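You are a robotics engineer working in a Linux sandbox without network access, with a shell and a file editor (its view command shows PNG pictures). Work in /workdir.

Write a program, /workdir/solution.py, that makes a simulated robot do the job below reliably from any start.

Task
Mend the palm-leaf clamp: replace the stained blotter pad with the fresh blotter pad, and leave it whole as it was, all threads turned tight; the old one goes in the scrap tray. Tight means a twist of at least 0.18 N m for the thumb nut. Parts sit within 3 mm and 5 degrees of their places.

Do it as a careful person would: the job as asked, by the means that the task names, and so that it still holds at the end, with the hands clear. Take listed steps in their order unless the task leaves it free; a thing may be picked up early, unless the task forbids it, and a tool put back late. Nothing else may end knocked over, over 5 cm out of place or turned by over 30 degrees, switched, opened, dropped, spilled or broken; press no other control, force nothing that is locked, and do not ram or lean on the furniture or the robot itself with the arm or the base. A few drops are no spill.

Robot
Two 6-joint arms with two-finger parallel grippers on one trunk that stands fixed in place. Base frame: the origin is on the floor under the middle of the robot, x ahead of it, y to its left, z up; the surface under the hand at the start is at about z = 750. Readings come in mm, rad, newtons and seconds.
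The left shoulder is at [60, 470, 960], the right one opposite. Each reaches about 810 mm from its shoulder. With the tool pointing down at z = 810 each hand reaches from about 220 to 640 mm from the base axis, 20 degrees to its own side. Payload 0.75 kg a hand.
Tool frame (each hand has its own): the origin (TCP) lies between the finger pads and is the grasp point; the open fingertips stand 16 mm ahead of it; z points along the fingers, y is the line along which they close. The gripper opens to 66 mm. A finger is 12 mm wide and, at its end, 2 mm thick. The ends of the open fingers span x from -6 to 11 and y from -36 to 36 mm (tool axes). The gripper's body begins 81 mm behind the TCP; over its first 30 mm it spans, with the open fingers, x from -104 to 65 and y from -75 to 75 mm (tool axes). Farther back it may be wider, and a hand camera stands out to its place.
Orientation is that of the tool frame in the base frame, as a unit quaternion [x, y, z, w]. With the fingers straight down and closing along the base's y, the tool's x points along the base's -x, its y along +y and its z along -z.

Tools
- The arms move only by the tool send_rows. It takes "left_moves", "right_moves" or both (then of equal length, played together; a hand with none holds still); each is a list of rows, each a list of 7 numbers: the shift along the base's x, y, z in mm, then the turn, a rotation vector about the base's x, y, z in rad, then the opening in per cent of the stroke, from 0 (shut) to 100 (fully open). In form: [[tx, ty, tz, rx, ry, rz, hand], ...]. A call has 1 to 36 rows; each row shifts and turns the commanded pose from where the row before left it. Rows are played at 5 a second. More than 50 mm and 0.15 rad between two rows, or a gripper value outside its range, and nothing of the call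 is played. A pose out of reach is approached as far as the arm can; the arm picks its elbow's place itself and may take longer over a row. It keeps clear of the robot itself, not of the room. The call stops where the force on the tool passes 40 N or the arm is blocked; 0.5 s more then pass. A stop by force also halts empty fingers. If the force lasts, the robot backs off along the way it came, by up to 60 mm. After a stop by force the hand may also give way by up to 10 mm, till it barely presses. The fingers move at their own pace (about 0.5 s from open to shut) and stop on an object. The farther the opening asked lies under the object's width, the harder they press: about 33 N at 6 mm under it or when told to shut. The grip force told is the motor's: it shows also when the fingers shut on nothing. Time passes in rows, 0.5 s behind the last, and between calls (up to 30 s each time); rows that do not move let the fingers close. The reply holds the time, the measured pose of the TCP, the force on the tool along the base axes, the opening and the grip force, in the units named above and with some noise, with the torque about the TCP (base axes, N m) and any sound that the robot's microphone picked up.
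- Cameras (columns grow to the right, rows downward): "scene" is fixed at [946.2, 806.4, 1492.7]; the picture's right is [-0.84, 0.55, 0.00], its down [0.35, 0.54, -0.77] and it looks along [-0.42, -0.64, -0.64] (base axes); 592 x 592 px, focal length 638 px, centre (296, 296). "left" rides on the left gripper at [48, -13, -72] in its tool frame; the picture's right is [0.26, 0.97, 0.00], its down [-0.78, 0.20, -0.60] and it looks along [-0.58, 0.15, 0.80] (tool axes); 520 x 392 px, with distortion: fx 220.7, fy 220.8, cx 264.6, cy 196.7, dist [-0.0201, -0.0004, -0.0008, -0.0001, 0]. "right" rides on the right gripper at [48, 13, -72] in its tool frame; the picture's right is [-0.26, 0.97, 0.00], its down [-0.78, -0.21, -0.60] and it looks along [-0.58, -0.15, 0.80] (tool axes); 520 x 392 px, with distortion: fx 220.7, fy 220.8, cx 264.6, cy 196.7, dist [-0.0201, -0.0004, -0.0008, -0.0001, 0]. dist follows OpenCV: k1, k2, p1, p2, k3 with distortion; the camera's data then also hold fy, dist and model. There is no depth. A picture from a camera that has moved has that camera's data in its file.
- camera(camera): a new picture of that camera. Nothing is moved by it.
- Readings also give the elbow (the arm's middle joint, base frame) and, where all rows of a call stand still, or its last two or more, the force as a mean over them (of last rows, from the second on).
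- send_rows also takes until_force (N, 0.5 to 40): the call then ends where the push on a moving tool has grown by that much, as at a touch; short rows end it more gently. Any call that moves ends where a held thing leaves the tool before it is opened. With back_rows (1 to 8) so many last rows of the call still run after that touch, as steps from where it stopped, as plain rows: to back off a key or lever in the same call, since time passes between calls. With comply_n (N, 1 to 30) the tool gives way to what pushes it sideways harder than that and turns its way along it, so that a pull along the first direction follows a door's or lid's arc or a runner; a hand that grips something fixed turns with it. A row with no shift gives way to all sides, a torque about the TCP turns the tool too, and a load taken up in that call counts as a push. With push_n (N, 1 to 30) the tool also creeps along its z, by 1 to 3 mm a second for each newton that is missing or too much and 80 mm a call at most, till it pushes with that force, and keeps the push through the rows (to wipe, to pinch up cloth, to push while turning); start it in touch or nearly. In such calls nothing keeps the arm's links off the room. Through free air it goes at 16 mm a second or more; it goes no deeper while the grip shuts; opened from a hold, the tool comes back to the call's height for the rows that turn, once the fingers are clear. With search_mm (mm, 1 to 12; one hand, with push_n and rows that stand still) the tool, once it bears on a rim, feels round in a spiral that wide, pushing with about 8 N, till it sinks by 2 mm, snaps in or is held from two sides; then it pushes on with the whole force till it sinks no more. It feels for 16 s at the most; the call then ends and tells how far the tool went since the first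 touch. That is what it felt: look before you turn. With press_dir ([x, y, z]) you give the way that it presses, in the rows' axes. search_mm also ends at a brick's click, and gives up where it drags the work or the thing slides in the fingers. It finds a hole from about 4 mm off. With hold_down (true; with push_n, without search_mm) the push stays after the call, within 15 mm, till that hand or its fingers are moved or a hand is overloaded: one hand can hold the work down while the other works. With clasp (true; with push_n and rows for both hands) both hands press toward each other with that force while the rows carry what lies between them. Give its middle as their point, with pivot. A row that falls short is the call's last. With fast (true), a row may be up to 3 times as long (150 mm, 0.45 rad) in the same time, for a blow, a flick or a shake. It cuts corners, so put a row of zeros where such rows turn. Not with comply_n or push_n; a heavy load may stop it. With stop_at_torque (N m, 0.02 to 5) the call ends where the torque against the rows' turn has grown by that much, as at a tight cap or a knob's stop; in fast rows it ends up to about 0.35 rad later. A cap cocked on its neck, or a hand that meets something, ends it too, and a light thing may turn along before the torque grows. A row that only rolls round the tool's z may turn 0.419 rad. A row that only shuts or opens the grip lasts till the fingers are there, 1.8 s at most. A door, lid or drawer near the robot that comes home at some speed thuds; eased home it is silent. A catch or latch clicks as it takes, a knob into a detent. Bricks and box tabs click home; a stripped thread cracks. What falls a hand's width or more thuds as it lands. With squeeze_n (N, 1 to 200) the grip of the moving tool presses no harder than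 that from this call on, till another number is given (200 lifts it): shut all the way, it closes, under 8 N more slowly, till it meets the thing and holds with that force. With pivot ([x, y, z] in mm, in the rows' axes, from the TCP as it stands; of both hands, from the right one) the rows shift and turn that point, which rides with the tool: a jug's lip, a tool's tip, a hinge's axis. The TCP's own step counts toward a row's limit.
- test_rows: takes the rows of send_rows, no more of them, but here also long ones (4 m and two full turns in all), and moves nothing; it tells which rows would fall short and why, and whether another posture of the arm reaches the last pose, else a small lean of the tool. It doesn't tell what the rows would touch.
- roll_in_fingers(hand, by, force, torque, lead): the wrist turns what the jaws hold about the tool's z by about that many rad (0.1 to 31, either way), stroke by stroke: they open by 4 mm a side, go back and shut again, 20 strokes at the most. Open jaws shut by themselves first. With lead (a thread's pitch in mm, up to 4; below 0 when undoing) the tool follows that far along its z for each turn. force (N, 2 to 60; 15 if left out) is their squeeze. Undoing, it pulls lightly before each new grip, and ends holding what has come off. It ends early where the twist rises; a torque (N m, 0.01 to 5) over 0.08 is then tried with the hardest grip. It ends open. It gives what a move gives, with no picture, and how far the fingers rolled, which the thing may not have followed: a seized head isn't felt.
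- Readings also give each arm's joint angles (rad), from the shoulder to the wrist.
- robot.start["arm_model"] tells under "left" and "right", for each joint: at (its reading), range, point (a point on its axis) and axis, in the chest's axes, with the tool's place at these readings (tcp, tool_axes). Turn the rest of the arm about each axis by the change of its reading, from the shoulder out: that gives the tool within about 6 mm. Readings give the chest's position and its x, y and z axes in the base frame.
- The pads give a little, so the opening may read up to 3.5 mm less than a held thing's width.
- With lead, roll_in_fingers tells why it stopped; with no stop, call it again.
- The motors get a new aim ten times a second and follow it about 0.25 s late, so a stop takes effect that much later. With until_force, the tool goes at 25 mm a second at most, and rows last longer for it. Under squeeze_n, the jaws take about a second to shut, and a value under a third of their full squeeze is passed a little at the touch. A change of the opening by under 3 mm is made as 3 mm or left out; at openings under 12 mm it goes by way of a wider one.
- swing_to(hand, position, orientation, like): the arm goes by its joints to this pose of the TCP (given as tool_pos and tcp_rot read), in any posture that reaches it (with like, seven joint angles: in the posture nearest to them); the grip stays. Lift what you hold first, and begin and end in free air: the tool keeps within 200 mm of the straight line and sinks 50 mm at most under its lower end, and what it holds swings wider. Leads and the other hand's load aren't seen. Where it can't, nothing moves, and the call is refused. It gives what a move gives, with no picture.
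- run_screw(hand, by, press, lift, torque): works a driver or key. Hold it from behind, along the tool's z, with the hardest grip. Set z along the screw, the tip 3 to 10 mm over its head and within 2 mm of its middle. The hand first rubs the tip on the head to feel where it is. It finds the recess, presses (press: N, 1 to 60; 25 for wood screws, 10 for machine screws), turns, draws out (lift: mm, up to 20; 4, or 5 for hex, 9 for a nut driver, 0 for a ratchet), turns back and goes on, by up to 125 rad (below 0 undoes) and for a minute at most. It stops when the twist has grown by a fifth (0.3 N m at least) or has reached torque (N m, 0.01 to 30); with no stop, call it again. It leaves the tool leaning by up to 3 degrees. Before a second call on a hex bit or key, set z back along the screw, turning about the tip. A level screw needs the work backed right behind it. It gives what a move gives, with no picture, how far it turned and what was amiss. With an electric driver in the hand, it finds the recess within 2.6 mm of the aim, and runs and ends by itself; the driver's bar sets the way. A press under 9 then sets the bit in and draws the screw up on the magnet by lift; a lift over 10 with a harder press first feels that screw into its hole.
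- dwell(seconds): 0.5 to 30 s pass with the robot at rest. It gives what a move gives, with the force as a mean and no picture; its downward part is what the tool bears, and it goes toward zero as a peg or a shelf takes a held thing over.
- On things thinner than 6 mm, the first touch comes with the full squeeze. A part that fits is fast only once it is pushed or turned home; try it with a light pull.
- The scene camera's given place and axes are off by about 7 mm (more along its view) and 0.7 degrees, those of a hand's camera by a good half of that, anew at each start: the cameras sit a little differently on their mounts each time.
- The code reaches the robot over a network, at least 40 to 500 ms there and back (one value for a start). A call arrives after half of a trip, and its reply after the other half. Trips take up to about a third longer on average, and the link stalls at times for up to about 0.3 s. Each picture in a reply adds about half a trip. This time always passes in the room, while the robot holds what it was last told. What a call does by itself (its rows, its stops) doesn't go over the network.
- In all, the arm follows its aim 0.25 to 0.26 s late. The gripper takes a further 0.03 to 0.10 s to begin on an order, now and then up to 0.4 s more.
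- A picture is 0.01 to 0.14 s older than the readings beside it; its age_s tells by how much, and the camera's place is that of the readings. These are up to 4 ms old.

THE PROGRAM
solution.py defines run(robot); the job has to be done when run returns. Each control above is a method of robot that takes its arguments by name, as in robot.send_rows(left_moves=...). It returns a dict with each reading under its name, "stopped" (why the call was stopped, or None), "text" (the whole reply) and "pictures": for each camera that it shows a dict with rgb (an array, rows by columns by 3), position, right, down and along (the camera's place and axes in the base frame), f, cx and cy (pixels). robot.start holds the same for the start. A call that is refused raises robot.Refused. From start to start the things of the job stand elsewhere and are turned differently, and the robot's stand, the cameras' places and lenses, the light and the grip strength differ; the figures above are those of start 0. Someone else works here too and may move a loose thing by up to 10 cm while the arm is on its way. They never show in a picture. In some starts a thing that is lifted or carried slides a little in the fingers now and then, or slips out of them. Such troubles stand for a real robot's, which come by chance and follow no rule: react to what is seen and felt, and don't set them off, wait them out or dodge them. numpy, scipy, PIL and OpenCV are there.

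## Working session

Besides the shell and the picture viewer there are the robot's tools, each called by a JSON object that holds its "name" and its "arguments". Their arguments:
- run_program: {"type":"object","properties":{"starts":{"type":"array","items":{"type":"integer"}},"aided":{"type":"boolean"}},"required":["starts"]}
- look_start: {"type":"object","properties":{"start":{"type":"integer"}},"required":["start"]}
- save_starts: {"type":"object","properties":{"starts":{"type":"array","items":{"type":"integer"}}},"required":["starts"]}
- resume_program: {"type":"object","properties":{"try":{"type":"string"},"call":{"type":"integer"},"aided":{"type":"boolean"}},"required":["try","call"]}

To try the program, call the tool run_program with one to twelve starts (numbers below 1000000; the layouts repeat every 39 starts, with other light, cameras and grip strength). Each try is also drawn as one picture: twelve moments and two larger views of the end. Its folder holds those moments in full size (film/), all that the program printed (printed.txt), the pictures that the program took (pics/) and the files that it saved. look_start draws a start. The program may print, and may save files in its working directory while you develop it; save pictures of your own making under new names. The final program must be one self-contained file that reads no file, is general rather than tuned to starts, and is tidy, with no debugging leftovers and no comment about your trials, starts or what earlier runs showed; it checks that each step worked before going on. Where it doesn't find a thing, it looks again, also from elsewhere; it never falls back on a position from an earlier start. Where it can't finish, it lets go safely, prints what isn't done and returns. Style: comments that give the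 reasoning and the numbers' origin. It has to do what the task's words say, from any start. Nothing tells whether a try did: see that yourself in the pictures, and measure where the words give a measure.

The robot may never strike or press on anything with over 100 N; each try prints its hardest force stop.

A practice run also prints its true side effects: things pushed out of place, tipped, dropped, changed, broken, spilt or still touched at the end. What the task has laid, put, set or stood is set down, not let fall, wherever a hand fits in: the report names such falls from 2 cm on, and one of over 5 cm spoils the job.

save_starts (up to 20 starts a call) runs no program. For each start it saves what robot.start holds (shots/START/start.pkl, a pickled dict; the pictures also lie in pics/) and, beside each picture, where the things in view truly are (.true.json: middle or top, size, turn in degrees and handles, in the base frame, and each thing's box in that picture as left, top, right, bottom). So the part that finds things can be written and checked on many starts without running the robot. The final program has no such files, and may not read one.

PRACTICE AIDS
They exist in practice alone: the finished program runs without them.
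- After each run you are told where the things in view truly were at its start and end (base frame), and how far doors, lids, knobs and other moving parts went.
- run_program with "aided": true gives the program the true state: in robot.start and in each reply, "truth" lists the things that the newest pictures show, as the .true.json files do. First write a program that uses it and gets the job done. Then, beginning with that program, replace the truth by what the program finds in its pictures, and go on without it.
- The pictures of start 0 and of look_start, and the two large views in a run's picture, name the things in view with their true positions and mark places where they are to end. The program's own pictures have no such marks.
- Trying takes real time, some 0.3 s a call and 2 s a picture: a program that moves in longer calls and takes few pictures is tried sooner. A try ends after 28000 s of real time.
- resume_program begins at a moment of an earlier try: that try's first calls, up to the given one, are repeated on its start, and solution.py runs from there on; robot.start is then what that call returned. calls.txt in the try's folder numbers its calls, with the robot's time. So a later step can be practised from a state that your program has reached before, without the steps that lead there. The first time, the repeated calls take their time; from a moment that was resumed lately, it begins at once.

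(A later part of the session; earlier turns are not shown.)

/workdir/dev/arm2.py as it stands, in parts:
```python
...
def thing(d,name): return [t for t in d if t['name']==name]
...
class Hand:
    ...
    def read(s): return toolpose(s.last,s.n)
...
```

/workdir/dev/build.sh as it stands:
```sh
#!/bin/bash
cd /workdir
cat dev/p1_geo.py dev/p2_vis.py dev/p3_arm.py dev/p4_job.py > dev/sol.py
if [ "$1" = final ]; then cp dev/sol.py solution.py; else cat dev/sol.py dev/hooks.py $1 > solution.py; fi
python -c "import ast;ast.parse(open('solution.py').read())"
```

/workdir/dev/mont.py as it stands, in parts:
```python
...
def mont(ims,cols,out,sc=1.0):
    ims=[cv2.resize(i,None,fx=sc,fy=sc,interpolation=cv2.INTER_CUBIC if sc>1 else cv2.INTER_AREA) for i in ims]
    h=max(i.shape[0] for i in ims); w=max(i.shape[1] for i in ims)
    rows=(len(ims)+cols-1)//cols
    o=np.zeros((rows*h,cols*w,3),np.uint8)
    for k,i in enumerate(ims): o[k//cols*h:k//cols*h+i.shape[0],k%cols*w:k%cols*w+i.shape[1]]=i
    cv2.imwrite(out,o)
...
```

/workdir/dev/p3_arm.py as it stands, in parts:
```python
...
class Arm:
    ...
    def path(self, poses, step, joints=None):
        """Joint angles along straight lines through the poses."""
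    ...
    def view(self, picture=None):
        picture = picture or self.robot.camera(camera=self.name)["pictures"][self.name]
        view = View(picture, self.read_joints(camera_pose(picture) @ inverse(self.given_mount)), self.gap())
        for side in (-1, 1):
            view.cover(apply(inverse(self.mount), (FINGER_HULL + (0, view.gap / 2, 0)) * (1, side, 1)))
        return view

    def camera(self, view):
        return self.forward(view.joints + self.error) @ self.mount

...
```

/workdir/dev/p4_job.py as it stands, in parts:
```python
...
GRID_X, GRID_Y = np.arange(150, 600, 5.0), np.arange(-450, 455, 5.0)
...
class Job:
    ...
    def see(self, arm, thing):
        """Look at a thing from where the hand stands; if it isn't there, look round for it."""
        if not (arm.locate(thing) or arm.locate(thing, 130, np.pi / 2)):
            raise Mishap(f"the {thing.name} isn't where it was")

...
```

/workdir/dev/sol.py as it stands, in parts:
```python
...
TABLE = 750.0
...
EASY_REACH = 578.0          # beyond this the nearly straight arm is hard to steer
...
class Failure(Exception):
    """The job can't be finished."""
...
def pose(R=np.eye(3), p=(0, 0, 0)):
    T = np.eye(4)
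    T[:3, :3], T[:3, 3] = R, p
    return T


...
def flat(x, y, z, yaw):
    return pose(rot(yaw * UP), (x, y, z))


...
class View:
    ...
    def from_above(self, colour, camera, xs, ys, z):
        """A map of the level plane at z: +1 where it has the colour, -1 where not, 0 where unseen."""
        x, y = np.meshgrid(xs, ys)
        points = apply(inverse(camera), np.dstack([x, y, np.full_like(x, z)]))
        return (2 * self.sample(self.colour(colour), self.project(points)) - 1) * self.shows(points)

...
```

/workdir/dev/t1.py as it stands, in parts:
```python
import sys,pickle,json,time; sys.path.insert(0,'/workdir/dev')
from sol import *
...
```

```bash
cd /workdir && cat dev/p4_job.py dev/hooks.py
```

```text
# ---------------------------------------------------------------- the job

# Where a hand looks round from (x, y toward its own side, lean); high enough to pass over the leaflet.
LOOKOUTS = [(330, 130, 0.26), (250, 60, 0.0), (250, 280, 0.0), (420, 200, 0.26), (340, 300, 0.26), (330, 20, 0.26)]
LOOKOUT_HEIGHT = TABLE + 290
# The table in front of the robot, as a grid on which free room is sought.
GRID_X, GRID_Y = np.arange(150, 600, 5.0), np.arange(-450, 455, 5.0)
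NUT_DEPTH = 11.0        # a nut is turned about the point this far ahead of the TCP, 5 mm under its top


class Job:
    def __init__(self, robot):
        self.arms = [Arm(robot, "left"), Arm(robot, "right")]
        self.stained = Plate("stained pad", "green", 50, 10)
        self.fresh = Plate("fresh pad", "white", 50, 10)
        below = [Plate("bottom pad", "white", 50, 10), Plate("dark bundle", "brown", 50, 13)]
        self.above = [Plate("pale bundle", "yellow", 50, 13), Plate("top pad", "white", 50, 10),
                      Plate("board", "red", 54, 16)]
        self.nuts = [Nut("left nut", POST_AT), Nut("right nut", -POST_AT)]
        self.clamp = Clamp(below + [self.stained] + self.above, list(self.nuts))
        self.tray = Thing("scrap tray", "blue", *TRAY)
        self.loose = [self.fresh]       # the parts that lie about
        self.views = []                 # pictures from the lookouts, for the map of bare table
        self.taken = []                 # room on the table that is spoken for
        self.active = None              # the arm that is out over the table
        self.worker = None              # the arm that handles the plates at the clamp

    # ---- getting about

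    def nearest(self, point):
        """The arm whose shoulder is nearer; the left if it is a near thing."""
        return self.arms[0] if point[1] > -12 else self.arms[1]

    def use(self, arm):
        """Only one arm is out at a time; the other waits high up on its own side."""
        if self.active not in (None, arm):
            self.park(self.active)
        self.active = arm

    def park(self, arm):
        self.travel(arm, hand_pose((230, 330 * arm.side, TABLE + 240), arm.heading / 2))

    def clearance(self, arm, T):
        """The height of the TCP at which hand and load, placed as in T, pass over all that is known."""
        points = apply(T, [(x, y, TIP + 4) for x in (-50, 50) for y in (-55, 55)])
        points[:, 2] = T[2, 3] - TIP - 4
        if arm.held:
            points = np.vstack([points, apply(T @ arm.hold, arm.held.corners())])
        low, high = points.min(0) - 15, points.max(0) + 15
        top = TABLE + 15
        for thing in [self.clamp, self.tray] + self.loose:
            if thing.pose is not None:
                box = apply(thing.pose, thing.corners())
                if np.all(box.min(0)[:2] < high[:2]) and np.all(box.max(0)[:2] > low[:2]):
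                    top = max(top, box[:, 2].max())
        return top + T[2, 3] - low[2]

    def travel(self, arm, T):
        """Go round by the corner nearest to the robot and farthest from the leaflet, which stands
        to the clamp's left.  A load is carried low, so that it wouldn't fall far."""
        A = arm.tool()
        route = np.array([A[:2, 3], np.minimum(A[:2, 3], T[:2, 3]), T[:2, 3]])
        marks = np.r_[0, np.cumsum(np.linalg.norm(np.diff(route, axis=0), axis=1) + 1e-6)]
        poses = []
        for share in np.linspace(0, 1, int(marks[-1] / 25) + 2):
            poses.append(between(A, T, share))
            poses[-1][:2, 3] = [np.interp(share * marks[-1], marks, route[:, k]) for k in (0, 1)]
        needed = [self.clearance(arm, P) for P in poses]
        for k, P in enumerate(poses):
            P[2, 3] = max(needed[max(k - 2, 0):k + 3]) if arm.held else max(*needed, A[2, 3], T[2, 3])
        poses[0][2, 3] = max(poses[0][2, 3], A[2, 3])
        if arm.adrift:
            arm.move(raised(poses[0], 10), learn=0.0)
            arm.swing(raised(poses[0], 10))
        arm.move(*poses, T)

    def lookout(self, arm, x, y, lean):
        self.use(arm)
        self.travel(arm, hand_pose((x, y * arm.side, LOOKOUT_HEIGHT), 0.0, lean))
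        view = arm.view()
        self.views.append((arm, view))
        return view

    # ---- finding things

    def search(self, thing, arms):
        """Look for the thing from one lookout after the other."""
        for arm in arms:
            spots = LOOKOUTS
            if thing.pose is not None:
                spots = sorted(spots, key=lambda s: np.hypot(s[0] + 400 * s[2] - thing.pose[0, 3],
                                                             s[1] * arm.side - thing.pose[1, 3]))
            for x, y, lean in spots:
                view = self.lookout(arm, x, y, lean)
                if arm.locate(thing, 250, np.pi / 2, view=view, around=(x + 50 + 300 * lean, y * arm.side)):
                    return
        raise Failure(f"the {thing.name} can't be found")

    def calibrate(self, arm):
        """Views of the clamp from different sides tell the errors of all the arm's joints."""
        self.use(arm)
        for k, (back, aside, height, heading) in enumerate([(60, 30, 210, 0.0), (70, 70, 170, 0.7), (0, 60, 165, 1.0)]):
            point = self.clamp.pose[:3, 3] + (-back, min(aside, 30) if arm.side > 0 else -aside - 30, height)
            self.travel(arm, hand_pose(point, heading * arm.heading))
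            arm.locate(self.clamp, 60, 0.2, still=k > 0)

    def survey(self):
        for arm in self.arms:
            first = arm.view(arm.robot.start["pictures"][arm.name])
            arm.swing(hand_pose((260, 250 * arm.side, LOOKOUT_HEIGHT), 0.0, 0.1))
            arm.mount = find_mount([first, arm.view()], arm.given_mount)
        left, right = self.arms
        self.search(self.tray, [right, left])
        self.search(self.fresh, [right, left])
        self.lookout(right, *LOOKOUTS[1])
        self.search(self.clamp, [left, right])
        self.worker = self.nearest(self.clamp.pose[:3, 3])
        for spot in LOOKOUTS[1:3]:
            self.lookout(self.worker, *spot)
        for arm in self.arms:
            if any(self.nearest(self.post(nut)) is arm for nut in self.nuts):
                self.calibrate(arm)

    def free_spot(self, wish, size, arms):
        """The spot nearest to the wish, between robot and clamp and in easy reach of these arms,
        with bare table so far (size) round it."""
        bare = np.max([view.from_above("wood", arm.camera(view), GRID_X, GRID_Y, TABLE) for arm, view in self.views], 0)
        blocked = cv2.morphologyEx((bare <= 0).astype("u1"), cv2.MORPH_OPEN, np.ones((2, 2)))    # knots and glints
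        # The robot's own stand is tall, and the hand widens upward: keep 30 mm more from the near side.
        blocked = cv2.dilate(blocked, np.ones((1, 7)), anchor=(6, 0))
        x, y = np.meshgrid(GRID_X, GRID_Y)
        for centre, half in self.taken:
            blocked[(np.abs(x - centre[0]) < half[0]) & (np.abs(y - centre[1]) < half[1])] = 1
        crowding = cv2.blur(blocked.astype("f4"), (2 * int(size[0] / 5) + 1, 2 * int(size[1] / 5) + 1))
        cost = np.hypot(x - wish[0], y - wish[1]) + 1e5 * crowding
        cost[x > self.clamp.pose[0, 3] - 100] = np.inf
        for arm in arms:
            reach = np.hypot(x - arm.shoulder[0], y - arm.shoulder[1])
            cost[(reach > EASY_REACH - 15) | (reach < 260)] = np.inf
        best = np.unravel_index(cost.argmin(), cost.shape)
        if crowding[best] > 0.05:
            raise Failure("there is no room on the table")
        self.taken.append(((x[best], y[best]), (30, size[1])))
        return flat(x[best], y[best], TABLE, np.pi / 2)

    def see(self, arm, thing):
        """Look at a thing from where the hand stands; if it isn't there, look round for it."""
        if not (arm.locate(thing) or arm.locate(thing, 130, np.pi / 2)):
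            raise Mishap(f"the {thing.name} isn't where it was")

    def close_in(self, arm, thing, hover, within):
        """Bring the hand to hover(), which depends on the thing's pose, looking again at each stage."""
        self.use(arm)
        for attempt in range(6):
            near = attempt > 0 and np.linalg.norm(arm.tool()[:2, 3] - hover()[:2, 3]) < 15
            if near:
                arm.aim(hover(), within)
            else:
                self.travel(arm, raised(hover(), 45))
            self.see(arm, thing)
            miss = arm.tool()[:3, 3] - hover()[:3, 3]
            if near and np.hypot(*miss[:2]) < 2 * within and abs(miss[2]) < 2.5:
                return
        raise Mishap(f"the hand doesn't come to rest over the {thing.name}")

    # ---- plates

    def on_clamp(self, height, along=0.0):
        return self.clamp.pose @ pose(p=(along, 0, height))

    def plate_grasp(self, arm, P):
        """Where the hand takes a plate that lies at P, or None if that is out of reach.  It grips 20 mm
        from the middle, where its camera sees both holes; farther off it grips nearer the end and leans.
        The fingertips stay 3.5 mm over what the plate lies on; leaning, their corner dips by 11 mm x sine."""
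        heading = yaw_of(P) + np.pi * np.round((0.85 * arm.heading - yaw_of(P)) / np.pi)
        for offset, most, reach in [(20, 0, 588), (20, 0.3, 580), (40, 0.5, 580), (60, 0.6, 585), (85, 0.7, 592)]:
            point = P[:3, 3] - offset * np.array([np.cos(heading), np.sin(heading), 0])
            G = arm.leaning(point + 3.5 * UP, heading, TIP, most, reach)
            if G is not None:
                return raised(G, 9 * np.hypot(*G[:2, 2]))
        return None

    def placing(self, arm, P):
        """The hand's pose that puts what it holds at P, which way round suits the arm."""
        options = [P @ flat(0, 0, 0, turn) @ inverse(arm.hold) for turn in (0, np.pi)]
        return max(options, key=lambda T: arm.side * T[1, 0])

    def take_plate(self, arm, plate):
        stacked = plate in self.clamp.plates
        gap = plate.height + 1.0        # hovering so, the fingertips are 4.5 mm over the plate

        def hover():
            G = self.plate_grasp(arm, self.on_clamp(self.clamp.top() - plate.height) if stacked else plate.pose)
            if G is None:
                raise Mishap(f"the {plate.name} is out of the {arm.name} arm's reach")
            return raised(G, gap)

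        self.close_in(arm, self.clamp if stacked else plate, hover, 1.0)
        for _ in range(3):
            if abs(arm.come_down(hover(), gap)[2]) < 1.8:
                break
            arm.aim(hover(), 1.0)
        else:
            raise Mishap(f"the fingers don't get down beside the {plate.name}")
        arm.relax()
        arm.grip(plate)
        if stacked:
            plate.pose = self.on_clamp(self.clamp.top() - plate.height)
            self.clamp.plates.remove(plate)
        else:
            self.loose.remove(plate)
        arm.held, arm.hold = plate, inverse(arm.tool()) @ plate.pose
        arm.hold[1, 3] = 0.0        # the fingers centre it
        arm.rise(TABLE + POST_TOP + 16 - plate.pose[2, 3] if stacked else 25)
        arm.check_hold()

    def let_go(self, arm):
        thing, P = arm.held, arm.held_pose()
        arm.relax()
        arm.fingers(thing.width + 16)
        arm.held = None
        arm.rise(45, 10.0)
        arm.fingers(STROKE)
        return P

    def set_down(self, arm, P, mark=None):
        """Lay the held thing at P, or at P in the frame of a mark that is looked at on the way."""
        thing, gap = arm.held, 25.0 if mark else 12.0

        def hover():
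            return raised(self.placing(arm, P if mark is None else mark.pose @ P), gap)

        self.travel(arm, raised(hover(), 15))
        arm.check_hold()
        if mark:
            self.close_in(arm, mark, hover, 1.0)
        else:
            arm.aim(hover(), 1.5)
        arm.come_down(hover(), gap + 1.0)
        thing.rest = (P if mark is None else mark.pose @ P)[2, 3]
        P = self.let_go(arm)
        thing.pose = flat(P[0, 3], P[1, 3], thing.rest, yaw_of(P))
        self.loose.append(thing)
        self.see(arm, thing)

    def sight_posts(self, arm, T):
        """A held plate hides the posts, so they are sighted beforehand: from the side, where the bed
        shows, and from the very pose T in which the plate will be put on."""
        self.use(arm)
        self.travel(arm, pose(p=(-75, 0, 25)) @ T())
        self.see(arm, self.clamp)
        self.travel(arm, raised(T(), 20))
        arm.move(T(), step=8.0)
        if not arm.locate(self.clamp, still=True):
            raise Mishap("the posts aren't seen")
        return arm.error.copy()

    def holes_height(self, arm):
        """How high the underside of the held plate is at the higher of its holes, over the table."""
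        return apply(inverse(self.clamp.pose) @ arm.held_pose(), [(-POST_AT, 0, 0), (POST_AT, 0, 0)])[:, 2].max()

    def put_on_posts(self, arm, plate):
        """The chamfers catch a plate that is within 1.8 mm.  If it lands on the posts' tops all the same,
        aims 1.3 mm to each side are tried."""
        def target(height, offset=(0, 0)):
            return self.placing(arm, self.on_clamp(height) @ pose(p=(*offset, 0)))

        self.travel(arm, target(POST_TOP + 20))
        ring = [(1.3 * np.cos(a), 1.3 * np.sin(a)) for a in 2 * np.pi / 3 * np.array([0, 1, 2, 0.5, 1.5, 2.5])]
        for offset in [(0, 0), (0, 0)] + ring:
            arm.check_hold()
            arm.aim(target(POST_TOP + 4, offset), 0.5)
            arm.come_down(target(POST_TOP + 4, offset), 10.0)
            arm.check_hold()
            if self.holes_height(arm) < POST_TOP - 2.5:
                break
            arm.rise(18)
        else:
            raise Mishap(f"the {plate.name} doesn't go onto the posts")
        seat = self.clamp.top()
        for extra in (1.0, 5.0):
            arm.move(target(seat - extra, offset), step=4.0, learn=0.0)
            arm.check_hold()
            if self.holes_height(arm) < seat + 4:
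                break
        self.let_go(arm)
        self.clamp.plates.append(plate)
        self.see(arm, self.clamp)

    # ---- nuts

    def post(self, nut):
        return self.on_clamp(self.clamp.top(), nut.post)[:3, 3]

    def turning(self, arm, nut):
        """The two headings between which the hand turns the nut, lower one first, and its lean.
        Upright it rolls by half turns.  At a far post it leans outward, which holds for a quarter turn."""
        point = self.post(nut) + (NUT_HEIGHT + 5) * UP
        if arm.leaning(point, arm.heading, NUT_DEPTH, 0.0) is not None:
            return arm.heading - np.pi / 2, arm.heading + np.pi / 2, 0.0
        outward = np.arctan2(*(point - arm.shoulder)[1::-1])
        T = arm.leaning(point, outward + np.pi / 4, NUT_DEPTH, 0.6, EASY_REACH + 4)
        if T is None:
            raise Failure(f"the {nut.name} is out of reach")
        return outward - np.pi / 4, outward + np.pi / 4, np.arccos(-T[2, 2])

    @staticmethod
    def nut_grasp(point, heading, lean):
        """The hand on a nut whose underside is at the point; the fingertips stay 5 mm over that."""
        return hand_pose(point + (NUT_HEIGHT - 5 + 6 * np.sin(lean)) * UP, heading, lean, NUT_DEPTH)

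    def sweep(self, arm, point, start, end, lean, step=0.4, **options):
        count = int(abs(end - start) / min(step, 0.13 if lean else step)) + 1
        return arm.sweep([self.nut_grasp(point, heading, lean) for heading in np.linspace(start, end, count + 1)], **options)

    def straddle(self, arm, nut, heading, lean):
        """Bring the open fingers down either side of the nut."""
        def hover():
            return raised(self.nut_grasp(nut.pose[:3, 3], heading, lean), 6)

        self.close_in(arm, nut, hover, 0.7)
        arm.come_down(hover(), 6)
        arm.relax()

    def unscrew(self, arm, nut):
        low, high, lean = self.turning(arm, nut)
        nut.pose = pose(p=self.post(nut))
        nut.rest = nut.pose[2, 3]
        self.straddle(arm, nut, low, lean)
        point, turns, due = nut.pose[:3, 3].copy(), 0.0, THREAD_TURNS + 0.49
        while turns < THREAD_TURNS + 4:
            arm.grip(nut)
            self.sweep(arm, point, low, high, lean)
            turns += (high - low) / (2 * np.pi)
            point[2] = min(point[2] + PITCH * (high - low) / (2 * np.pi), nut.rest + THREAD_TURNS * PITCH)
            if turns > due:
                hold, before = inverse(arm.tool()) @ pose(p=point), arm.tool()[2, 3]
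                arm.rise(8, 3.0)
                if arm.tool()[2, 3] - before > 4.5:
                    arm.held, arm.hold = nut, hold
                    self.clamp.nuts.remove(nut)
                    arm.rise(12)
                    arm.check_hold()
                    return
                due = turns + 0.99
            arm.fingers(nut.width + 22)
            self.sweep(arm, point, high, low, lean)
            arm.trim()
            if round(turns, 2) % 1 == 0 and arm.locate(nut):
                point = nut.pose[:3, 3].copy()
        raise Mishap(f"the {nut.name} doesn't come off")

    def screw_on(self, arm, nut):
        low, high, lean = self.turning(arm, nut)

        def over_post():
            return self.nut_grasp(self.on_clamp(POST_TOP + 4, nut.post)[:3, 3], high, lean)

        error = self.sight_posts(arm, over_post)
        self.straddle(arm, nut, arm.heading, lean)
        arm.grip(nut)
        self.loose.remove(nut)
        arm.held, arm.hold = nut, inverse(arm.tool()) @ nut.pose
        arm.rise(25)
        arm.check_hold()
        arm.error = error
        self.travel(arm, raised(over_post(), 15))
        arm.check_hold()
        T = over_post()
        T[:3, 3] += self.on_clamp(POST_TOP + 4, nut.post)[:3, 3] - (T @ arm.hold)[:3, 3]
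        arm.aim(T, 0.5)
        arm.come_down(T, 7.0)
        self.note("nut down", arm)
        point = self.on_clamp(POST_TOP - 2.5, nut.post)[:3, 3]
        turns = 0.0
        while turns < THREAD_TURNS + 3:
            stopped = self.sweep(arm, point, high, low, lean, 0.4 if turns < 4 else 0.1, may_stop=True, stop_at_torque=0.3)
            self.note(f"screwed {turns}", arm)
            if stopped:
                break
            turns += (high - low) / (2 * np.pi)
            point[2] = max(point[2] - PITCH * (high - low) / (2 * np.pi), self.post(nut)[2])
            arm.fingers(nut.width + 22)
            arm.held = None
            self.sweep(arm, point, low, high, lean)
            arm.trim()
            nut.pose, nut.rest = pose(p=point), point[2]
            if round(turns, 2) % 1 == 0 and arm.locate(nut):
                point = nut.pose[:3, 3].copy()
            arm.grip(nut)
        arm.fingers(STROKE)
        arm.held = None
        self.clamp.nuts.append(nut)
        arm.rise(25)

    def note(self, text, arm):
        pass

    # ---- the steps

    def mend(self):
        self.survey()
        x, y = self.clamp.pose[:2, 3]
        side = self.worker.side
        between_arms = self.free_spot((x - 140, -45 * side), (50, 137), self.arms)
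        pile = self.free_spot((x - 150, y + 100 * side), (50, 137), [self.worker])
        for nut in self.nuts:
            arm = self.nearest(self.post(nut))
            spot = self.free_spot((x - 100, y + 60 * arm.side), (35, 30), [arm])
            self.unscrew(arm, nut)
            spot[:3, :3] = rot((arm.heading - yaw_of(arm.tool()) + np.pi + yaw_of(arm.held_pose())) * UP)
            self.set_down(arm, spot)
        for plate in self.above[::-1]:
            self.take_plate(self.worker, plate)
            self.set_down(self.worker, pile)
            pile = raised(plate.pose, plate.height)
        self.take_plate(self.worker, self.stained)
        helper = self.arms[1]
        if self.worker is not helper:
            self.set_down(self.worker, between_arms)
            self.take_plate(helper, self.stained)
        self.set_down(helper, pose(p=(0, 0, TRAY_FLOOR)), self.tray)
        self.take_plate(helper, self.fresh)
        self.set_down(helper, between_arms)
        for plate in [self.fresh] + self.above:
            arm = self.worker
            error = self.sight_posts(arm, lambda: self.plate_grasp(arm, self.on_clamp(POST_TOP + 4)))
            self.take_plate(arm, plate)
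            arm.error = error
            self.put_on_posts(arm, plate)
        for nut in self.nuts:
            self.screw_on(self.nearest(self.post(nut)), nut)
        self.park(self.active)


def run(robot):
    Job(robot).mend()

# ======== DEV HOOKS
import pickle as _pk, copy as _cp, time as _tm, os as _os
np.set_printoptions(precision=2,suppress=True,linewidth=200)
_LOG=[]; _S=dict(truth=None,n=0,match=None,job=None,pic=None)
_NAMES={'clamp':'clamp bed','stained pad':'stained blotter pad','fresh pad':'fresh blotter pad','top pad':'blotter pad','pale bundle':'pale leaf bundle','board':'clamp board','scrap tray':'scrap tray','left nut':'thumb nut','right nut':'thumb nut'}
class _Rob:
    def __init__(s,r): s.r=r; s.start=r.start; s.Refused=r.Refused
    def __getattr__(s,n):
        def f(**k):
            d=getattr(s.r,n)(**k); _S['n']+=1
            if n=='camera':
                _S['truth']=d.get('truth'); p=dict(d['pictures'][k['camera']]); p['rgb']=cv2.imencode('.png',p['rgb'])[1]; _S['pic']=p
            else: _S['t']=d.get('t')
            if d.get('stopped'): print('   STOP',d['stopped'][:200])
            for l in d.get('text','').split('\n'):
                if 'sound' in l or 'heard' in l: print('   SOUND',l[:200])
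            return d
        return f
def _true(thing,near=None):
    c=[t for t in _S['truth'] or [] if t['name']==_NAMES.get(thing.name)]
    if not c: return None
    if near is not None: c.sort(key=lambda t:np.linalg.norm(np.array(t['centre'])-near))
    return c[0]
def _tt(thing,near):
    t=_true(thing,near); return '' if t is None else f"true {t['centre']} {t['yaw']} {t['tilt']}"
_match=match
def match(*a):
    r=_match(*a); _S['match'].append((int(r[2]),round(float(r[3]),2))); return r
def _arm(a): return {k:_cp.deepcopy(v) for k,v in a.__dict__.items() if k not in('robot','reply')}
_locate=Arm.locate
def locate(self,thing,radius=15.,turned=.12,still=False,view=None,around=None):
    view=view or self.view(); _S['match']=[]; st=_pk.dumps((self,thing)); t0=_tm.process_time(); old=thing.pose
    ok=_locate(self,thing,radius,turned,still,view,around)
    _LOG.append(dict(kind='locate',n=_S['n'],pic=_S['pic'],state=st,args=(radius,turned,still),around=around,ok=ok,truth=_S['truth'],gap=view.gap,joints=view.joints,pose=thing.pose))
    P=thing.pose
    print(f"  #{_S['n']} see {self.name[0]} {thing.name}",'still' if still else '',_S['match'],'OK' if ok else 'FAIL',
      *([] if P is None else [P[:3,3].round(1),round(np.degrees(yaw_of(P)),1)]),_tt(thing,None if P is None else P[:3,3]),'err',np.degrees(self.error).round(2),f'{_tm.process_time()-t0:.1f}s')
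    return ok
Arm.locate=locate
_check=Arm.check_hold
def check_hold(self):
    _S['match']=[]; st=_pk.dumps((self,self.held)); H=self.hold
    try: _check(self)
    finally:
        _LOG.append(dict(kind='hold',n=_S['n'],pic=_S['pic'],state=st,truth=_S['truth'],gap=self.gap(),joints=self.read_joints(),hold=self.hold))
        x=untwist(inverse(H)@self.hold); P=self.held_pose(); c=apply(P,(0,0,self.held.height/2))
        print(f"  #{_S['n']} hold {self.held.name}",_S['match'],'gap',self.gap(),'moved',x[:3].round(1),np.degrees(x[3:]).round(1),'at',c.round(1),'tilt',np.degrees(P[:2,2]).round(1),_tt(self.held,c))
Arm.check_hold=check_hold
_cd=Arm.come_down
def come_down(self,T,further=0.):
    m=_cd(self,T,further); print(f"     down {further:.0f}",m.round(1),np.degrees(rotvec(self.tool()[:3,:3]@T[:3,:3].T)).round(1),'F',self.reply[self.name+'_ft_force'],'r',int(self.stretch(T))); return m
Arm.come_down=come_down
_sw=Arm.sweep
def sweep(self,poses,**o):
    r=_sw(self,poses,**o); T=self.tool()
    print('     sweep',(T[:3,3]-poses[-1][:3,3]).round(1),np.degrees(rotvec(T[:3,:3]@poses[-1][:3,:3].T)).round(1),'F',self.reply[self.name+'_ft_force'],'Mz',self.reply[self.name+'_moment'][2],'gap',self.gap()); return r
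Arm.sweep=sweep
def _gs(self):
    d=dict(self.__dict__); d.pop('robot',None); d['reply']={k:v for k,v in d['reply'].items() if k not in('pictures','truth','text','arm_model')}; return d
Arm.__getstate__=_gs
def _note(self,text,arm):
    arm.robot.camera(camera=arm.name); print('   NOTE',text,arm.tool()[:3,3].round(1),[(t['centre'],t['yaw'],t['tilt']) for t in _S['truth'] or [] if t['name'] in('thumb nut','clamp bed')])
Job.note=_note
def _wrap(name):
    f=getattr(Job,name)
    def g(self,*a,**k):
        print(f"#{_S['n']} t={_S.get('t')} {name}",[getattr(x,'name','') for x in a if hasattr(x,'name')]); r=f(self,*a,**k)
        if name=='free_spot': print('   ->',r[:2,3])
        return r
    setattr(Job,name,g)
for _n in 'survey search calibrate free_spot take_plate set_down sight_posts put_on_posts unscrew screw_on recover'.split():
    if hasattr(Job,_n): _wrap(_n)
_run=run
def run(robot):
    import sys,types
    m=types.ModuleType('sol'); m.__dict__.update(globals()); sys.modules['sol']=m
    for c in (Arm,Thing,Plate,Nut,Clamp,Job,View): c.__module__='sol'
    try: _run(_Rob(robot))
    finally: _pk.dump(_LOG,open('log.pkl','wb')); print('END',_S.get('t'))
```

{"name": "run_program", "arguments": {"starts": [0], "aided": true}}

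```text
start 0: the program crashed; ended at 40 s after 23 calls; force stops 0; side effects: none; picture: runs/015_start0/film.png
truly, at the start (base frame, mm): blotter pad middle [410.0, 65.0, 770.0], turned -90.0 degrees; dark leaf bundle middle [410.0, 65.0, 781.0], turned -90.0 degrees; fresh blotter pad middle [494.0, -174.0, 755.0], turned -91.0 degrees; pale leaf bundle middle [410.0, 65.0, 804.0], turned -90.0 degrees; blotter pad middle [410.0, 65.0, 816.0], turned -90.0 degrees; clamp board middle [410.0, 65.0, 829.0], turned -90.0 degrees; thumb nut middle [410.0, 130.0, 845.0], turned -90.0 degrees; thumb nut middle [410.0, 0.0, 845.0], turned -90.0 degrees; stained blotter pad middle [410.0, 65.0, 793.0], turned -90.0 degrees; scrap top [380.0, -275.0, 754.0], turned -90.0 degrees; clamp bed middle [410.0, 65.0, 797.0], turned -90.0 degrees; leaflet middle [428.0, 453.0, 883.0], turned -91.0 degrees; scrap tray middle [380.0, -275.0, 761.0], turned -90.0 degrees; fanned book middle [680.0, -12.0, 853.0], turned -71.0 degrees; toppled book middle [718.0, 175.0, 765.0], turned -174.0 degrees
truly, at the end (base frame, mm): blotter pad middle [410.0, 65.0, 770.0], turned -90.0 degrees; dark leaf bundle middle [410.0, 65.0, 781.0], turned -90.0 degrees; fresh blotter pad middle [494.0, -174.0, 755.0], turned -91.0 degrees; pale leaf bundle middle [410.0, 65.0, 804.0], turned -90.0 degrees; blotter pad middle [410.0, 65.0, 816.0], turned -90.0 degrees; clamp board middle [410.0, 65.0, 829.0], turned -90.0 degrees; thumb nut middle [410.0, 130.0, 845.0], turned -90.0 degrees; thumb nut middle [410.0, 0.0, 845.0], turned -90.0 degrees; stained blotter pad middle [410.0, 65.0, 793.0], turned -90.0 degrees; scrap top [380.0, -275.0, 754.0], turned -90.0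 degrees; clamp bed middle [410.0, 65.0, 797.0], turned -90.0 degrees; scrap tray middle [380.0, -275.0, 761.0], turned -90.0 degrees; fanned book middle [680.0, -12.0, 853.0], turned -71.0 degrees; toppled book middle [718.0, 175.0, 765.0], turned -174.0 degrees; leaflet middle [428.0, 453.0, 883.0], turned -91.0 degrees
#0 t=None survey []
#4 t=3.9 search ['scrap tray']
  #6 see r scrap tray  [(260, 0.92)] OK [ 360.7 -280.   750. ] 88.7 true [380.0, -275.0, 761.0] -90.0 0 err [ 1.1  -0.44 -0.48 -0.68  2.4  -0.98] 0.2s
#6 t=7.2 search ['fresh pad']
  #8 see r fresh pad  [(202, 0.98)] OK [ 475.7 -181.9  750. ] 87.8 true [494.0, -174.0, 755.0] -91.0 0 err [ 1.2  -0.32 -0.45 -0.88  2.36 -0.73] 0.1s
#10 t=12.9 search ['clamp']
  #13 see l clamp  [(545, 0.93)] OK [402.5  63.9 750. ] 90.7 true [410.0, 65.0, 797.0] -90.0 0 err [ 0.16 -0.12 -0.09  0.09  1.21 -0.4 ] 0.2s
#17 t=27.1 calibrate ['left']
  #19 see l clamp  [(480, 0.95)] OK [402.8  62.1 750. ] 90.4 true [410.0, 65.0, 797.0] -90.0 0 err [ 0.22 -0.08 -0.13  0.1   1.09 -0.69] 0.1s
  #21 see l clamp still [(485, 0.89)] OK [403.1  59.7 750. ] 89.5 true [410.0, 65.0, 797.0] -90.0 0 err [ 0.48  0.57 -1.1   0.06  1.49 -1.19] 0.1s
  #23 see l clamp still [(113, 0.73)] OK [404.   62.3 750. ] 90.2 true [410.0, 65.0, 797.0] -90.0 0 err [ 0.41  0.43 -0.87  0.    1.5  -0.56] 0.1s
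#23 t=39.1 free_spot []
   -> [265. -45.]
#23 t=39.1 free_spot []
   -> [260. 230.]
#23 t=39.1 free_spot []
END 39.1
Traceback (most recent call last):
  File "solution.py", line 1246, in run
    try: _run(_Rob(robot))
         ~~~~^^^^^^^^^^^^^
  File "solution.py", line 1167, in run
    Job(robot).mend()
    ~~~~~~~~~~~~~~~^^
  File "solution.py", line 1139, in mend
    spot = self.free_spot((x - 100, y + 60 * arm.side), (35, 30), [arm])
  File "solution.py", line 1235, in g
    print(f"#{_S['n']} t={_S.get('t')} {name}",[getattr(x,'name','') for x in a if hasattr(x,'name')]); r=f(self,*a,**k)
                                                                                                          ~^^^^^^^^^^^^^
  File "solution.py", line 872, in free_spot
    raise Failure("there is no room on the table")
<run_path>.Failure: there is no room on the table
```

```bash
cd /workdir && ls runs/015_start0 runs/015_start0/pics | head -50; cat runs/015_start0/calls.txt | cut -c1-200; cat dev/mont.py; python - <<'E'
import sys,glob,cv2
sys.path.insert(0,'dev')
from mont import mont
fs=sorted(glob.glob('runs/015_start0/pics/*.png'));print(fs)
E
```

```text
runs/015_start0:
calls.txt
film
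film.png
log.pkl
pics
printed.txt
solution.py

runs/015_start0/pics:
000_left.json
000_left.png
000_right.json
000_right.png
000_scene.json
000_scene.png
002_left.json
002_left.png
004_right.json
004_right.png
007_right.json
007_right.png
009_right.json
009_right.png
012_right.json
012_right.png
016_left.json
016_left.png
018_left.json
018_left.png
021_left.json
021_left.png
023_left.json
023_left.png
026_left.json
026_left.png
029_left.json
029_left.png
1 1.5 s swing_to
2 1.9 s camera
3 3.9 s swing_to
4 4.3 s camera
5 7.2 s send_rows
6 7.6 s camera
7 9.4 s send_rows
8 9.8 s camera
9 12.9 s send_rows
10 13.3 s camera
11 17.4 s send_rows
12 20.4 s send_rows
13 20.7 s camera
14 23.4 s send_rows
15 23.8 s camera
16 27.1 s send_rows
17 27.5 s camera
18 31.9 s send_rows
19 32.3 s camera
20 35.9 s send_rows
21 36.4 s camera
22 39.1 s send_rows
23 39.6 s camera
import pickle,cv2,numpy as np,sys
def mont(ims,cols,out,sc=1.0):
    ims=[cv2.resize(i,None,fx=sc,fy=sc,interpolation=cv2.INTER_CUBIC if sc>1 else cv2.INTER_AREA) for i in ims]
    h=max(i.shape[0] for i in ims); w=max(i.shape[1] for i in ims)
    rows=(len(ims)+cols-1)//cols
    o=np.zeros((rows*h,cols*w,3),np.uint8)
    for k,i in enumerate(ims): o[k//cols*h:k//cols*h+i.shape[0],k%cols*w:k%cols*w+i.shape[1]]=i
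    cv2.imwrite(out,o)
if __name__=='__main__':
    log=pickle.load(open(sys.argv[1]+'/log.pkl','rb')); cols=int(sys.argv[2]); sc=float(sys.argv[3]); tags=sys.argv[4:]
    ims=[]
    for t,d in log:
        if tags and t not in tags: continue
        for c,p in d['pictures'].items():
            im=p['rgb'][...,::-1].copy(); cv2.putText(im,t,(3,15),0,.5,(0,255,255),1); ims.append(im)
    mont(ims,cols,'/workdir/v/a.png',sc)
['runs/015_start0/pics/000_left.png', 'runs/015_start0/pics/000_right.png', 'runs/015_start0/pics/000_scene.png', 'runs/015_start0/pics/002_left.png', 'runs/015_start0/pics/004_right.png', 'runs/015_start0/pics/007_right.png', 'runs/015_start0/pics/009_right.png', 'runs/015_start0/pics/012_right.png', 'runs/015_start0/pics/016_left.png', 'runs/015_start0/pics/018_left.png', 'runs/015_start0/pics/021_left.png', 'runs/015_start0/pics/023_left.png', 'runs/015_start0/pics/026_left.png', 'runs/015_start0/pics/029_left.png']
```

```bash
cd /workdir && cat > dev/pics.py <<'E'
"""pics.py RUN cols scale [call numbers...] -> v/a.png (pictures of a run, labelled by camera-call number)"""
import sys,glob,cv2,re
sys.path.insert(0,'/workdir/dev')
from mont import mont
run=glob.glob('/workdir/runs/'+sys.argv[1]+'*')[0]; cols=int(sys.argv[2]); sc=float(sys.argv[3]); want=[int(a) for a in sys.argv[4:]]
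fs=[f for f in sorted(glob.glob(run+'/pics/*.png'),key=lambda f:int(f.split('/')[-1].split('_')[0])) if not f.split('/')[-1].startswith('000')]
calls=[int(l.split()[0]) for l in open(run+'/calls.txt') if l.strip().endswith('camera')]
calls=calls[len(calls)-len(fs):] if len(calls)>=len(fs) else calls
ims=[]
for c,f in zip(calls,fs):
    if want and c not in want: continue
    im=cv2.imread(f); cv2.putText(im,f'{c} {f.split("_")[-1][0]}',(3,18),0,.6,(0,255,255),2); ims.append(im)
mont(ims,cols,'/workdir/v/a.png',sc)
E
python dev/pics.py 015 4 0.8
```

```text
(no output)
```

View /workdir/v/a.png

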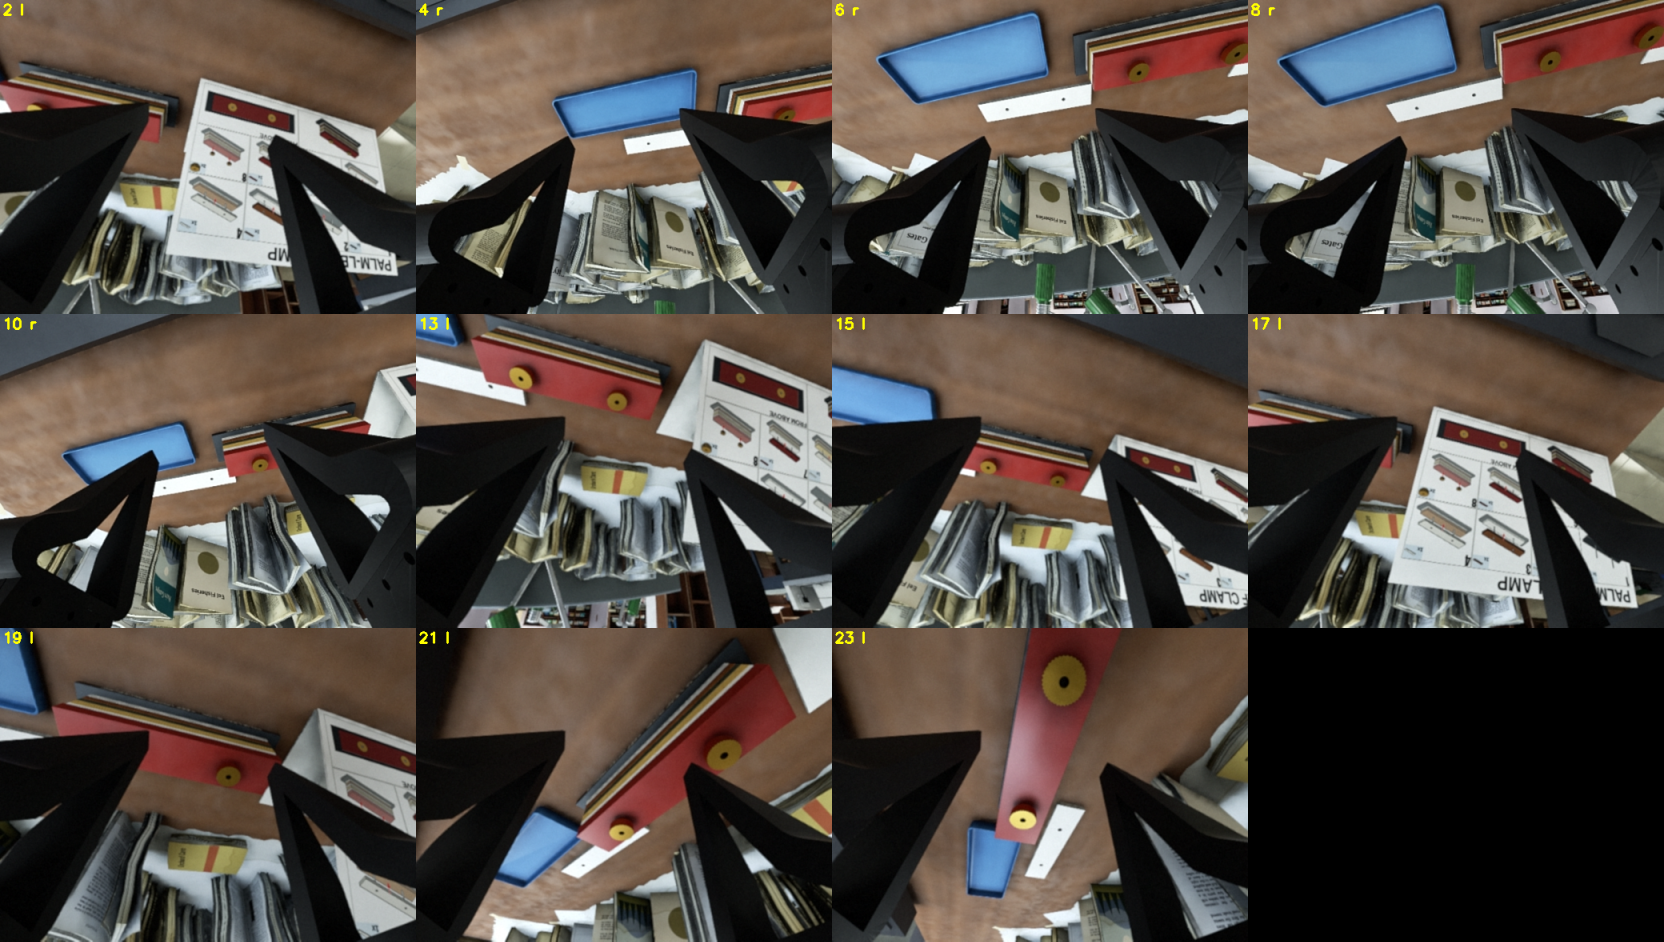

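```bash
cd /workdir && python - <<'E'
s=open('dev/p4_job.py').read()
a=s.index("    def free_spot("); b=s.index("    def see(")
s=s[:a]+'''    def bare_table(self):
        """The grid with 1 wherever no picture from a lookout shows bare wood."""
        bare = np.max([view.from_above("wood", arm.camera(view), GRID_X, GRID_Y, TABLE) for arm, view in self.views], 0)
        blocked = cv2.morphologyEx((bare <= 0).astype("u1"), cv2.MORPH_OPEN, np.ones((2, 2)))    # knots and glints
        # The robot's own stand is tall, and the hand widens upward: keep 30 mm more from the near side.
        return cv2.dilate(blocked, np.ones((1, 7)), anchor=(6, 0))

    def free_spot(self, thing, wish, arms):
        """Room for the thing and the fingers: nearest to the wish, between robot and clamp, and in
        easy reach of these arms.  At 100 mm from the clamp the gripper's body clears it."""
        x, y = np.meshgrid(GRID_X, GRID_Y)
        half = np.array([thing.width, thing.length]) / 2
        cells = 2 * ((half + (22, 12)) // 5).astype(int) + 1
        crowding = cv2.blur(self.bare_table().astype("f4"), tuple(cells))
        cost = np.hypot(x - wish[0], y - wish[1]) + 1e5 * crowding
        for centre, size in self.taken:
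            cost[(np.abs(x - centre[0]) < size[0] + half[0]) & (np.abs(y - centre[1]) < size[1] + half[1])] = np.inf
        cost[x > self.clamp.pose[0, 3] - 97] = np.inf
        for arm in arms:
            reach = np.hypot(x - arm.shoulder[0], y - arm.shoulder[1])
            cost[(reach > EASY_REACH - 15) | (reach < 260)] = np.inf
        best = np.unravel_index(cost.argmin(), cost.shape)
        if cost[best] > 5e3:
            raise Failure("there is no room on the table")
        self.taken += [((x[best], y[best]), size) for size in (half + 12, (half[0] + 28, 40))]
        return flat(x[best], y[best], TABLE, np.pi / 2)

'''+s[b:]
s=s.replace("self.free_spot((x - 140, -45 * side), (50, 137), self.arms)","self.free_spot(self.fresh, (x - 155, -45 * side), self.arms)")
s=s.replace("self.free_spot((x - 150, y + 100 * side), (50, 137), [self.worker])","self.free_spot(self.fresh, (x - 155, y + 100 * side), [self.worker])")
s=s.replace("self.free_spot((x - 100, y + 60 * arm.side), (35, 30), [arm])","self.free_spot(nut, (x - 100, y + 60 * arm.side), [arm])")
open('dev/p4_job.py','w').write(s)
h=open('dev/hooks.py').read()
h=h.replace("if name=='free_spot': print('   ->',r[:2,3])","if name=='free_spot': print('   ->',r[:2,3]); cv2.imwrite('map.png',cv2.resize(255*self.bare_table(),None,fx=4,fy=4,interpolation=0))")
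open('dev/hooks.py','w').write(h)
E
dev/build.sh
```

```text
(no output)
```

{"name": "run_program", "arguments": {"starts": [0], "aided": true}}

```text
start 0: the program crashed; ended at 40 s after 23 calls; force stops 0; side effects: none; picture: runs/016_start0/film.png
truly, at the start (base frame, mm): blotter pad middle [410.0, 65.0, 770.0], turned -90.0 degrees; dark leaf bundle middle [410.0, 65.0, 781.0], turned -90.0 degrees; fresh blotter pad middle [494.0, -174.0, 755.0], turned -91.0 degrees; pale leaf bundle middle [410.0, 65.0, 804.0], turned -90.0 degrees; blotter pad middle [410.0, 65.0, 816.0], turned -90.0 degrees; clamp board middle [410.0, 65.0, 829.0], turned -90.0 degrees; thumb nut middle [410.0, 130.0, 845.0], turned -90.0 degrees; thumb nut middle [410.0, 0.0, 845.0], turned -90.0 degrees; stained blotter pad middle [410.0, 65.0, 793.0], turned -90.0 degrees; scrap top [380.0, -275.0, 754.0], turned -90.0 degrees; clamp bed middle [410.0, 65.0, 797.0], turned -90.0 degrees; leaflet middle [428.0, 453.0, 883.0], turned -91.0 degrees; scrap tray middle [380.0, -275.0, 761.0], turned -90.0 degrees; fanned book middle [680.0, -12.0, 853.0], turned -71.0 degrees; toppled book middle [718.0, 175.0, 765.0], turned -174.0 degrees
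truly, at the end (base frame, mm): blotter pad middle [410.0, 65.0, 770.0], turned -90.0 degrees; dark leaf bundle middle [410.0, 65.0, 781.0], turned -90.0 degrees; fresh blotter pad middle [494.0, -174.0, 755.0], turned -91.0 degrees; pale leaf bundle middle [410.0, 65.0, 804.0], turned -90.0 degrees; blotter pad middle [410.0, 65.0, 816.0], turned -90.0 degrees; clamp board middle [410.0, 65.0, 829.0], turned -90.0 degrees; thumb nut middle [410.0, 130.0, 845.0], turned -90.0 degrees; thumb nut middle [410.0, 0.0, 845.0], turned -90.0 degrees; stained blotter pad middle [410.0, 65.0, 793.0], turned -90.0 degrees; scrap top [380.0, -275.0, 754.0], turned -90.0 degrees; clamp bed middle [410.0, 65.0, 797.0], turned -90.0 degrees; scrap tray middle [380.0, -275.0, 761.0], turned -90.0 degrees; fanned book middle [680.0, -12.0, 853.0], turned -71.0 degrees; toppled book middle [718.0, 175.0, 765.0], turned -174.0 degrees; leaflet middle [428.0, 453.0, 883.0], turned -91.0 degrees
#0 t=None survey []
#4 t=3.9 search ['scrap tray']
  #6 see r scrap tray  [(263, 0.92)] OK [ 360.6 -279.4  750. ] 88.8 true [380.0, -275.0, 761.0] -90.0 0 err [ 1.19 -0.43 -0.52 -0.69  2.41 -1.03] 0.2s
#6 t=7.2 search ['fresh pad']
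  #8 see r fresh pad  [(203, 0.98)] OK [ 475.4 -180.6  750. ] 88.0 true [494.0, -174.0, 755.0] -91.0 0 err [ 1.33 -0.29 -0.48 -0.92  2.36 -0.77] 0.1s
#10 t=12.9 search ['clamp']
  #13 see l clamp  [(541, 0.92)] OK [402.8  63.5 750. ] 90.7 true [410.0, 65.0, 797.0] -90.0 0 err [ 0.16 -0.13 -0.08  0.09  1.21 -0.39] 0.2s
#17 t=27.1 calibrate ['left']
  #19 see l clamp  [(471, 0.93)] OK [402.8  62.3 750. ] 90.5 true [410.0, 65.0, 797.0] -90.0 0 err [ 0.25  0.01 -0.24  0.11  1.15 -0.55] 0.1s
  #21 see l clamp still [(486, 0.89)] OK [403.2  61.  750. ] 89.8 true [410.0, 65.0, 797.0] -90.0 0 err [ 0.46  0.4  -0.84  0.07  1.41 -0.94] 0.1s
  #23 see l clamp still [(113, 0.7)] OK [403.5  61.8 750. ] 90.1 true [410.0, 65.0, 797.0] -90.0 0 err [ 0.45  0.37 -0.77  0.04  1.42 -0.67] 0.1s
#23 t=39.2 free_spot ['fresh pad']
   -> [260. -45.]
#23 t=39.2 free_spot ['fresh pad']
   -> [255. 220.]
#23 t=39.2 free_spot ['left nut']
END 39.2
Traceback (most recent call last):
  File "solution.py", line 1251, in run
    try: _run(_Rob(robot))
         ~~~~^^^^^^^^^^^^^
  File "solution.py", line 1172, in run
    Job(robot).mend()
    ~~~~~~~~~~~~~~~^^
  File "solution.py", line 1144, in mend
    spot = self.free_spot(nut, (x - 100, y + 60 * arm.side), [arm])
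  File "solution.py", line 1240, in g
    print(f"#{_S['n']} t={_S.get('t')} {name}",[getattr(x,'name','') for x in a if hasattr(x,'name')]); r=f(self,*a,**k)
                                                                                                          ~^^^^^^^^^^^^^
  File "solution.py", line 877, in free_spot
    raise Failure("there is no room on the table")
<run_path>.Failure: there is no room on the table
```

View /workdir/runs/016_start0/map.png

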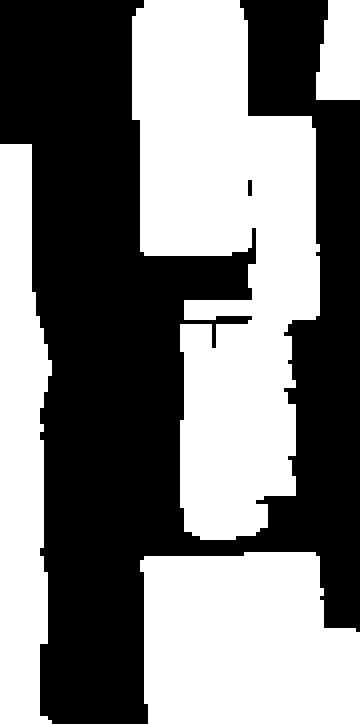

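```bash
cd /workdir && python - <<'E'
s=open('dev/p4_job.py').read()
s=s.replace("keep 30 mm more from the near side.\n        return cv2.dilate(blocked, np.ones((1, 7)), anchor=(6, 0))","keep 20 mm more from the near side.\n        return cv2.dilate(blocked, np.ones((1, 5)), anchor=(4, 0))")
s=s.replace("(x - 155, -45 * side)","(x - 165, -45 * side)").replace("(x - 155, y + 100 * side)","(x - 165, y + 100 * side)")
s=s.replace("cost[x > self.clamp.pose[0, 3] - 97] = np.inf","cost[x > self.clamp.pose[0, 3] - 92] = np.inf")
open('dev/p4_job.py','w').write(s)
E
dev/build.sh
```

```text
(no output)
```

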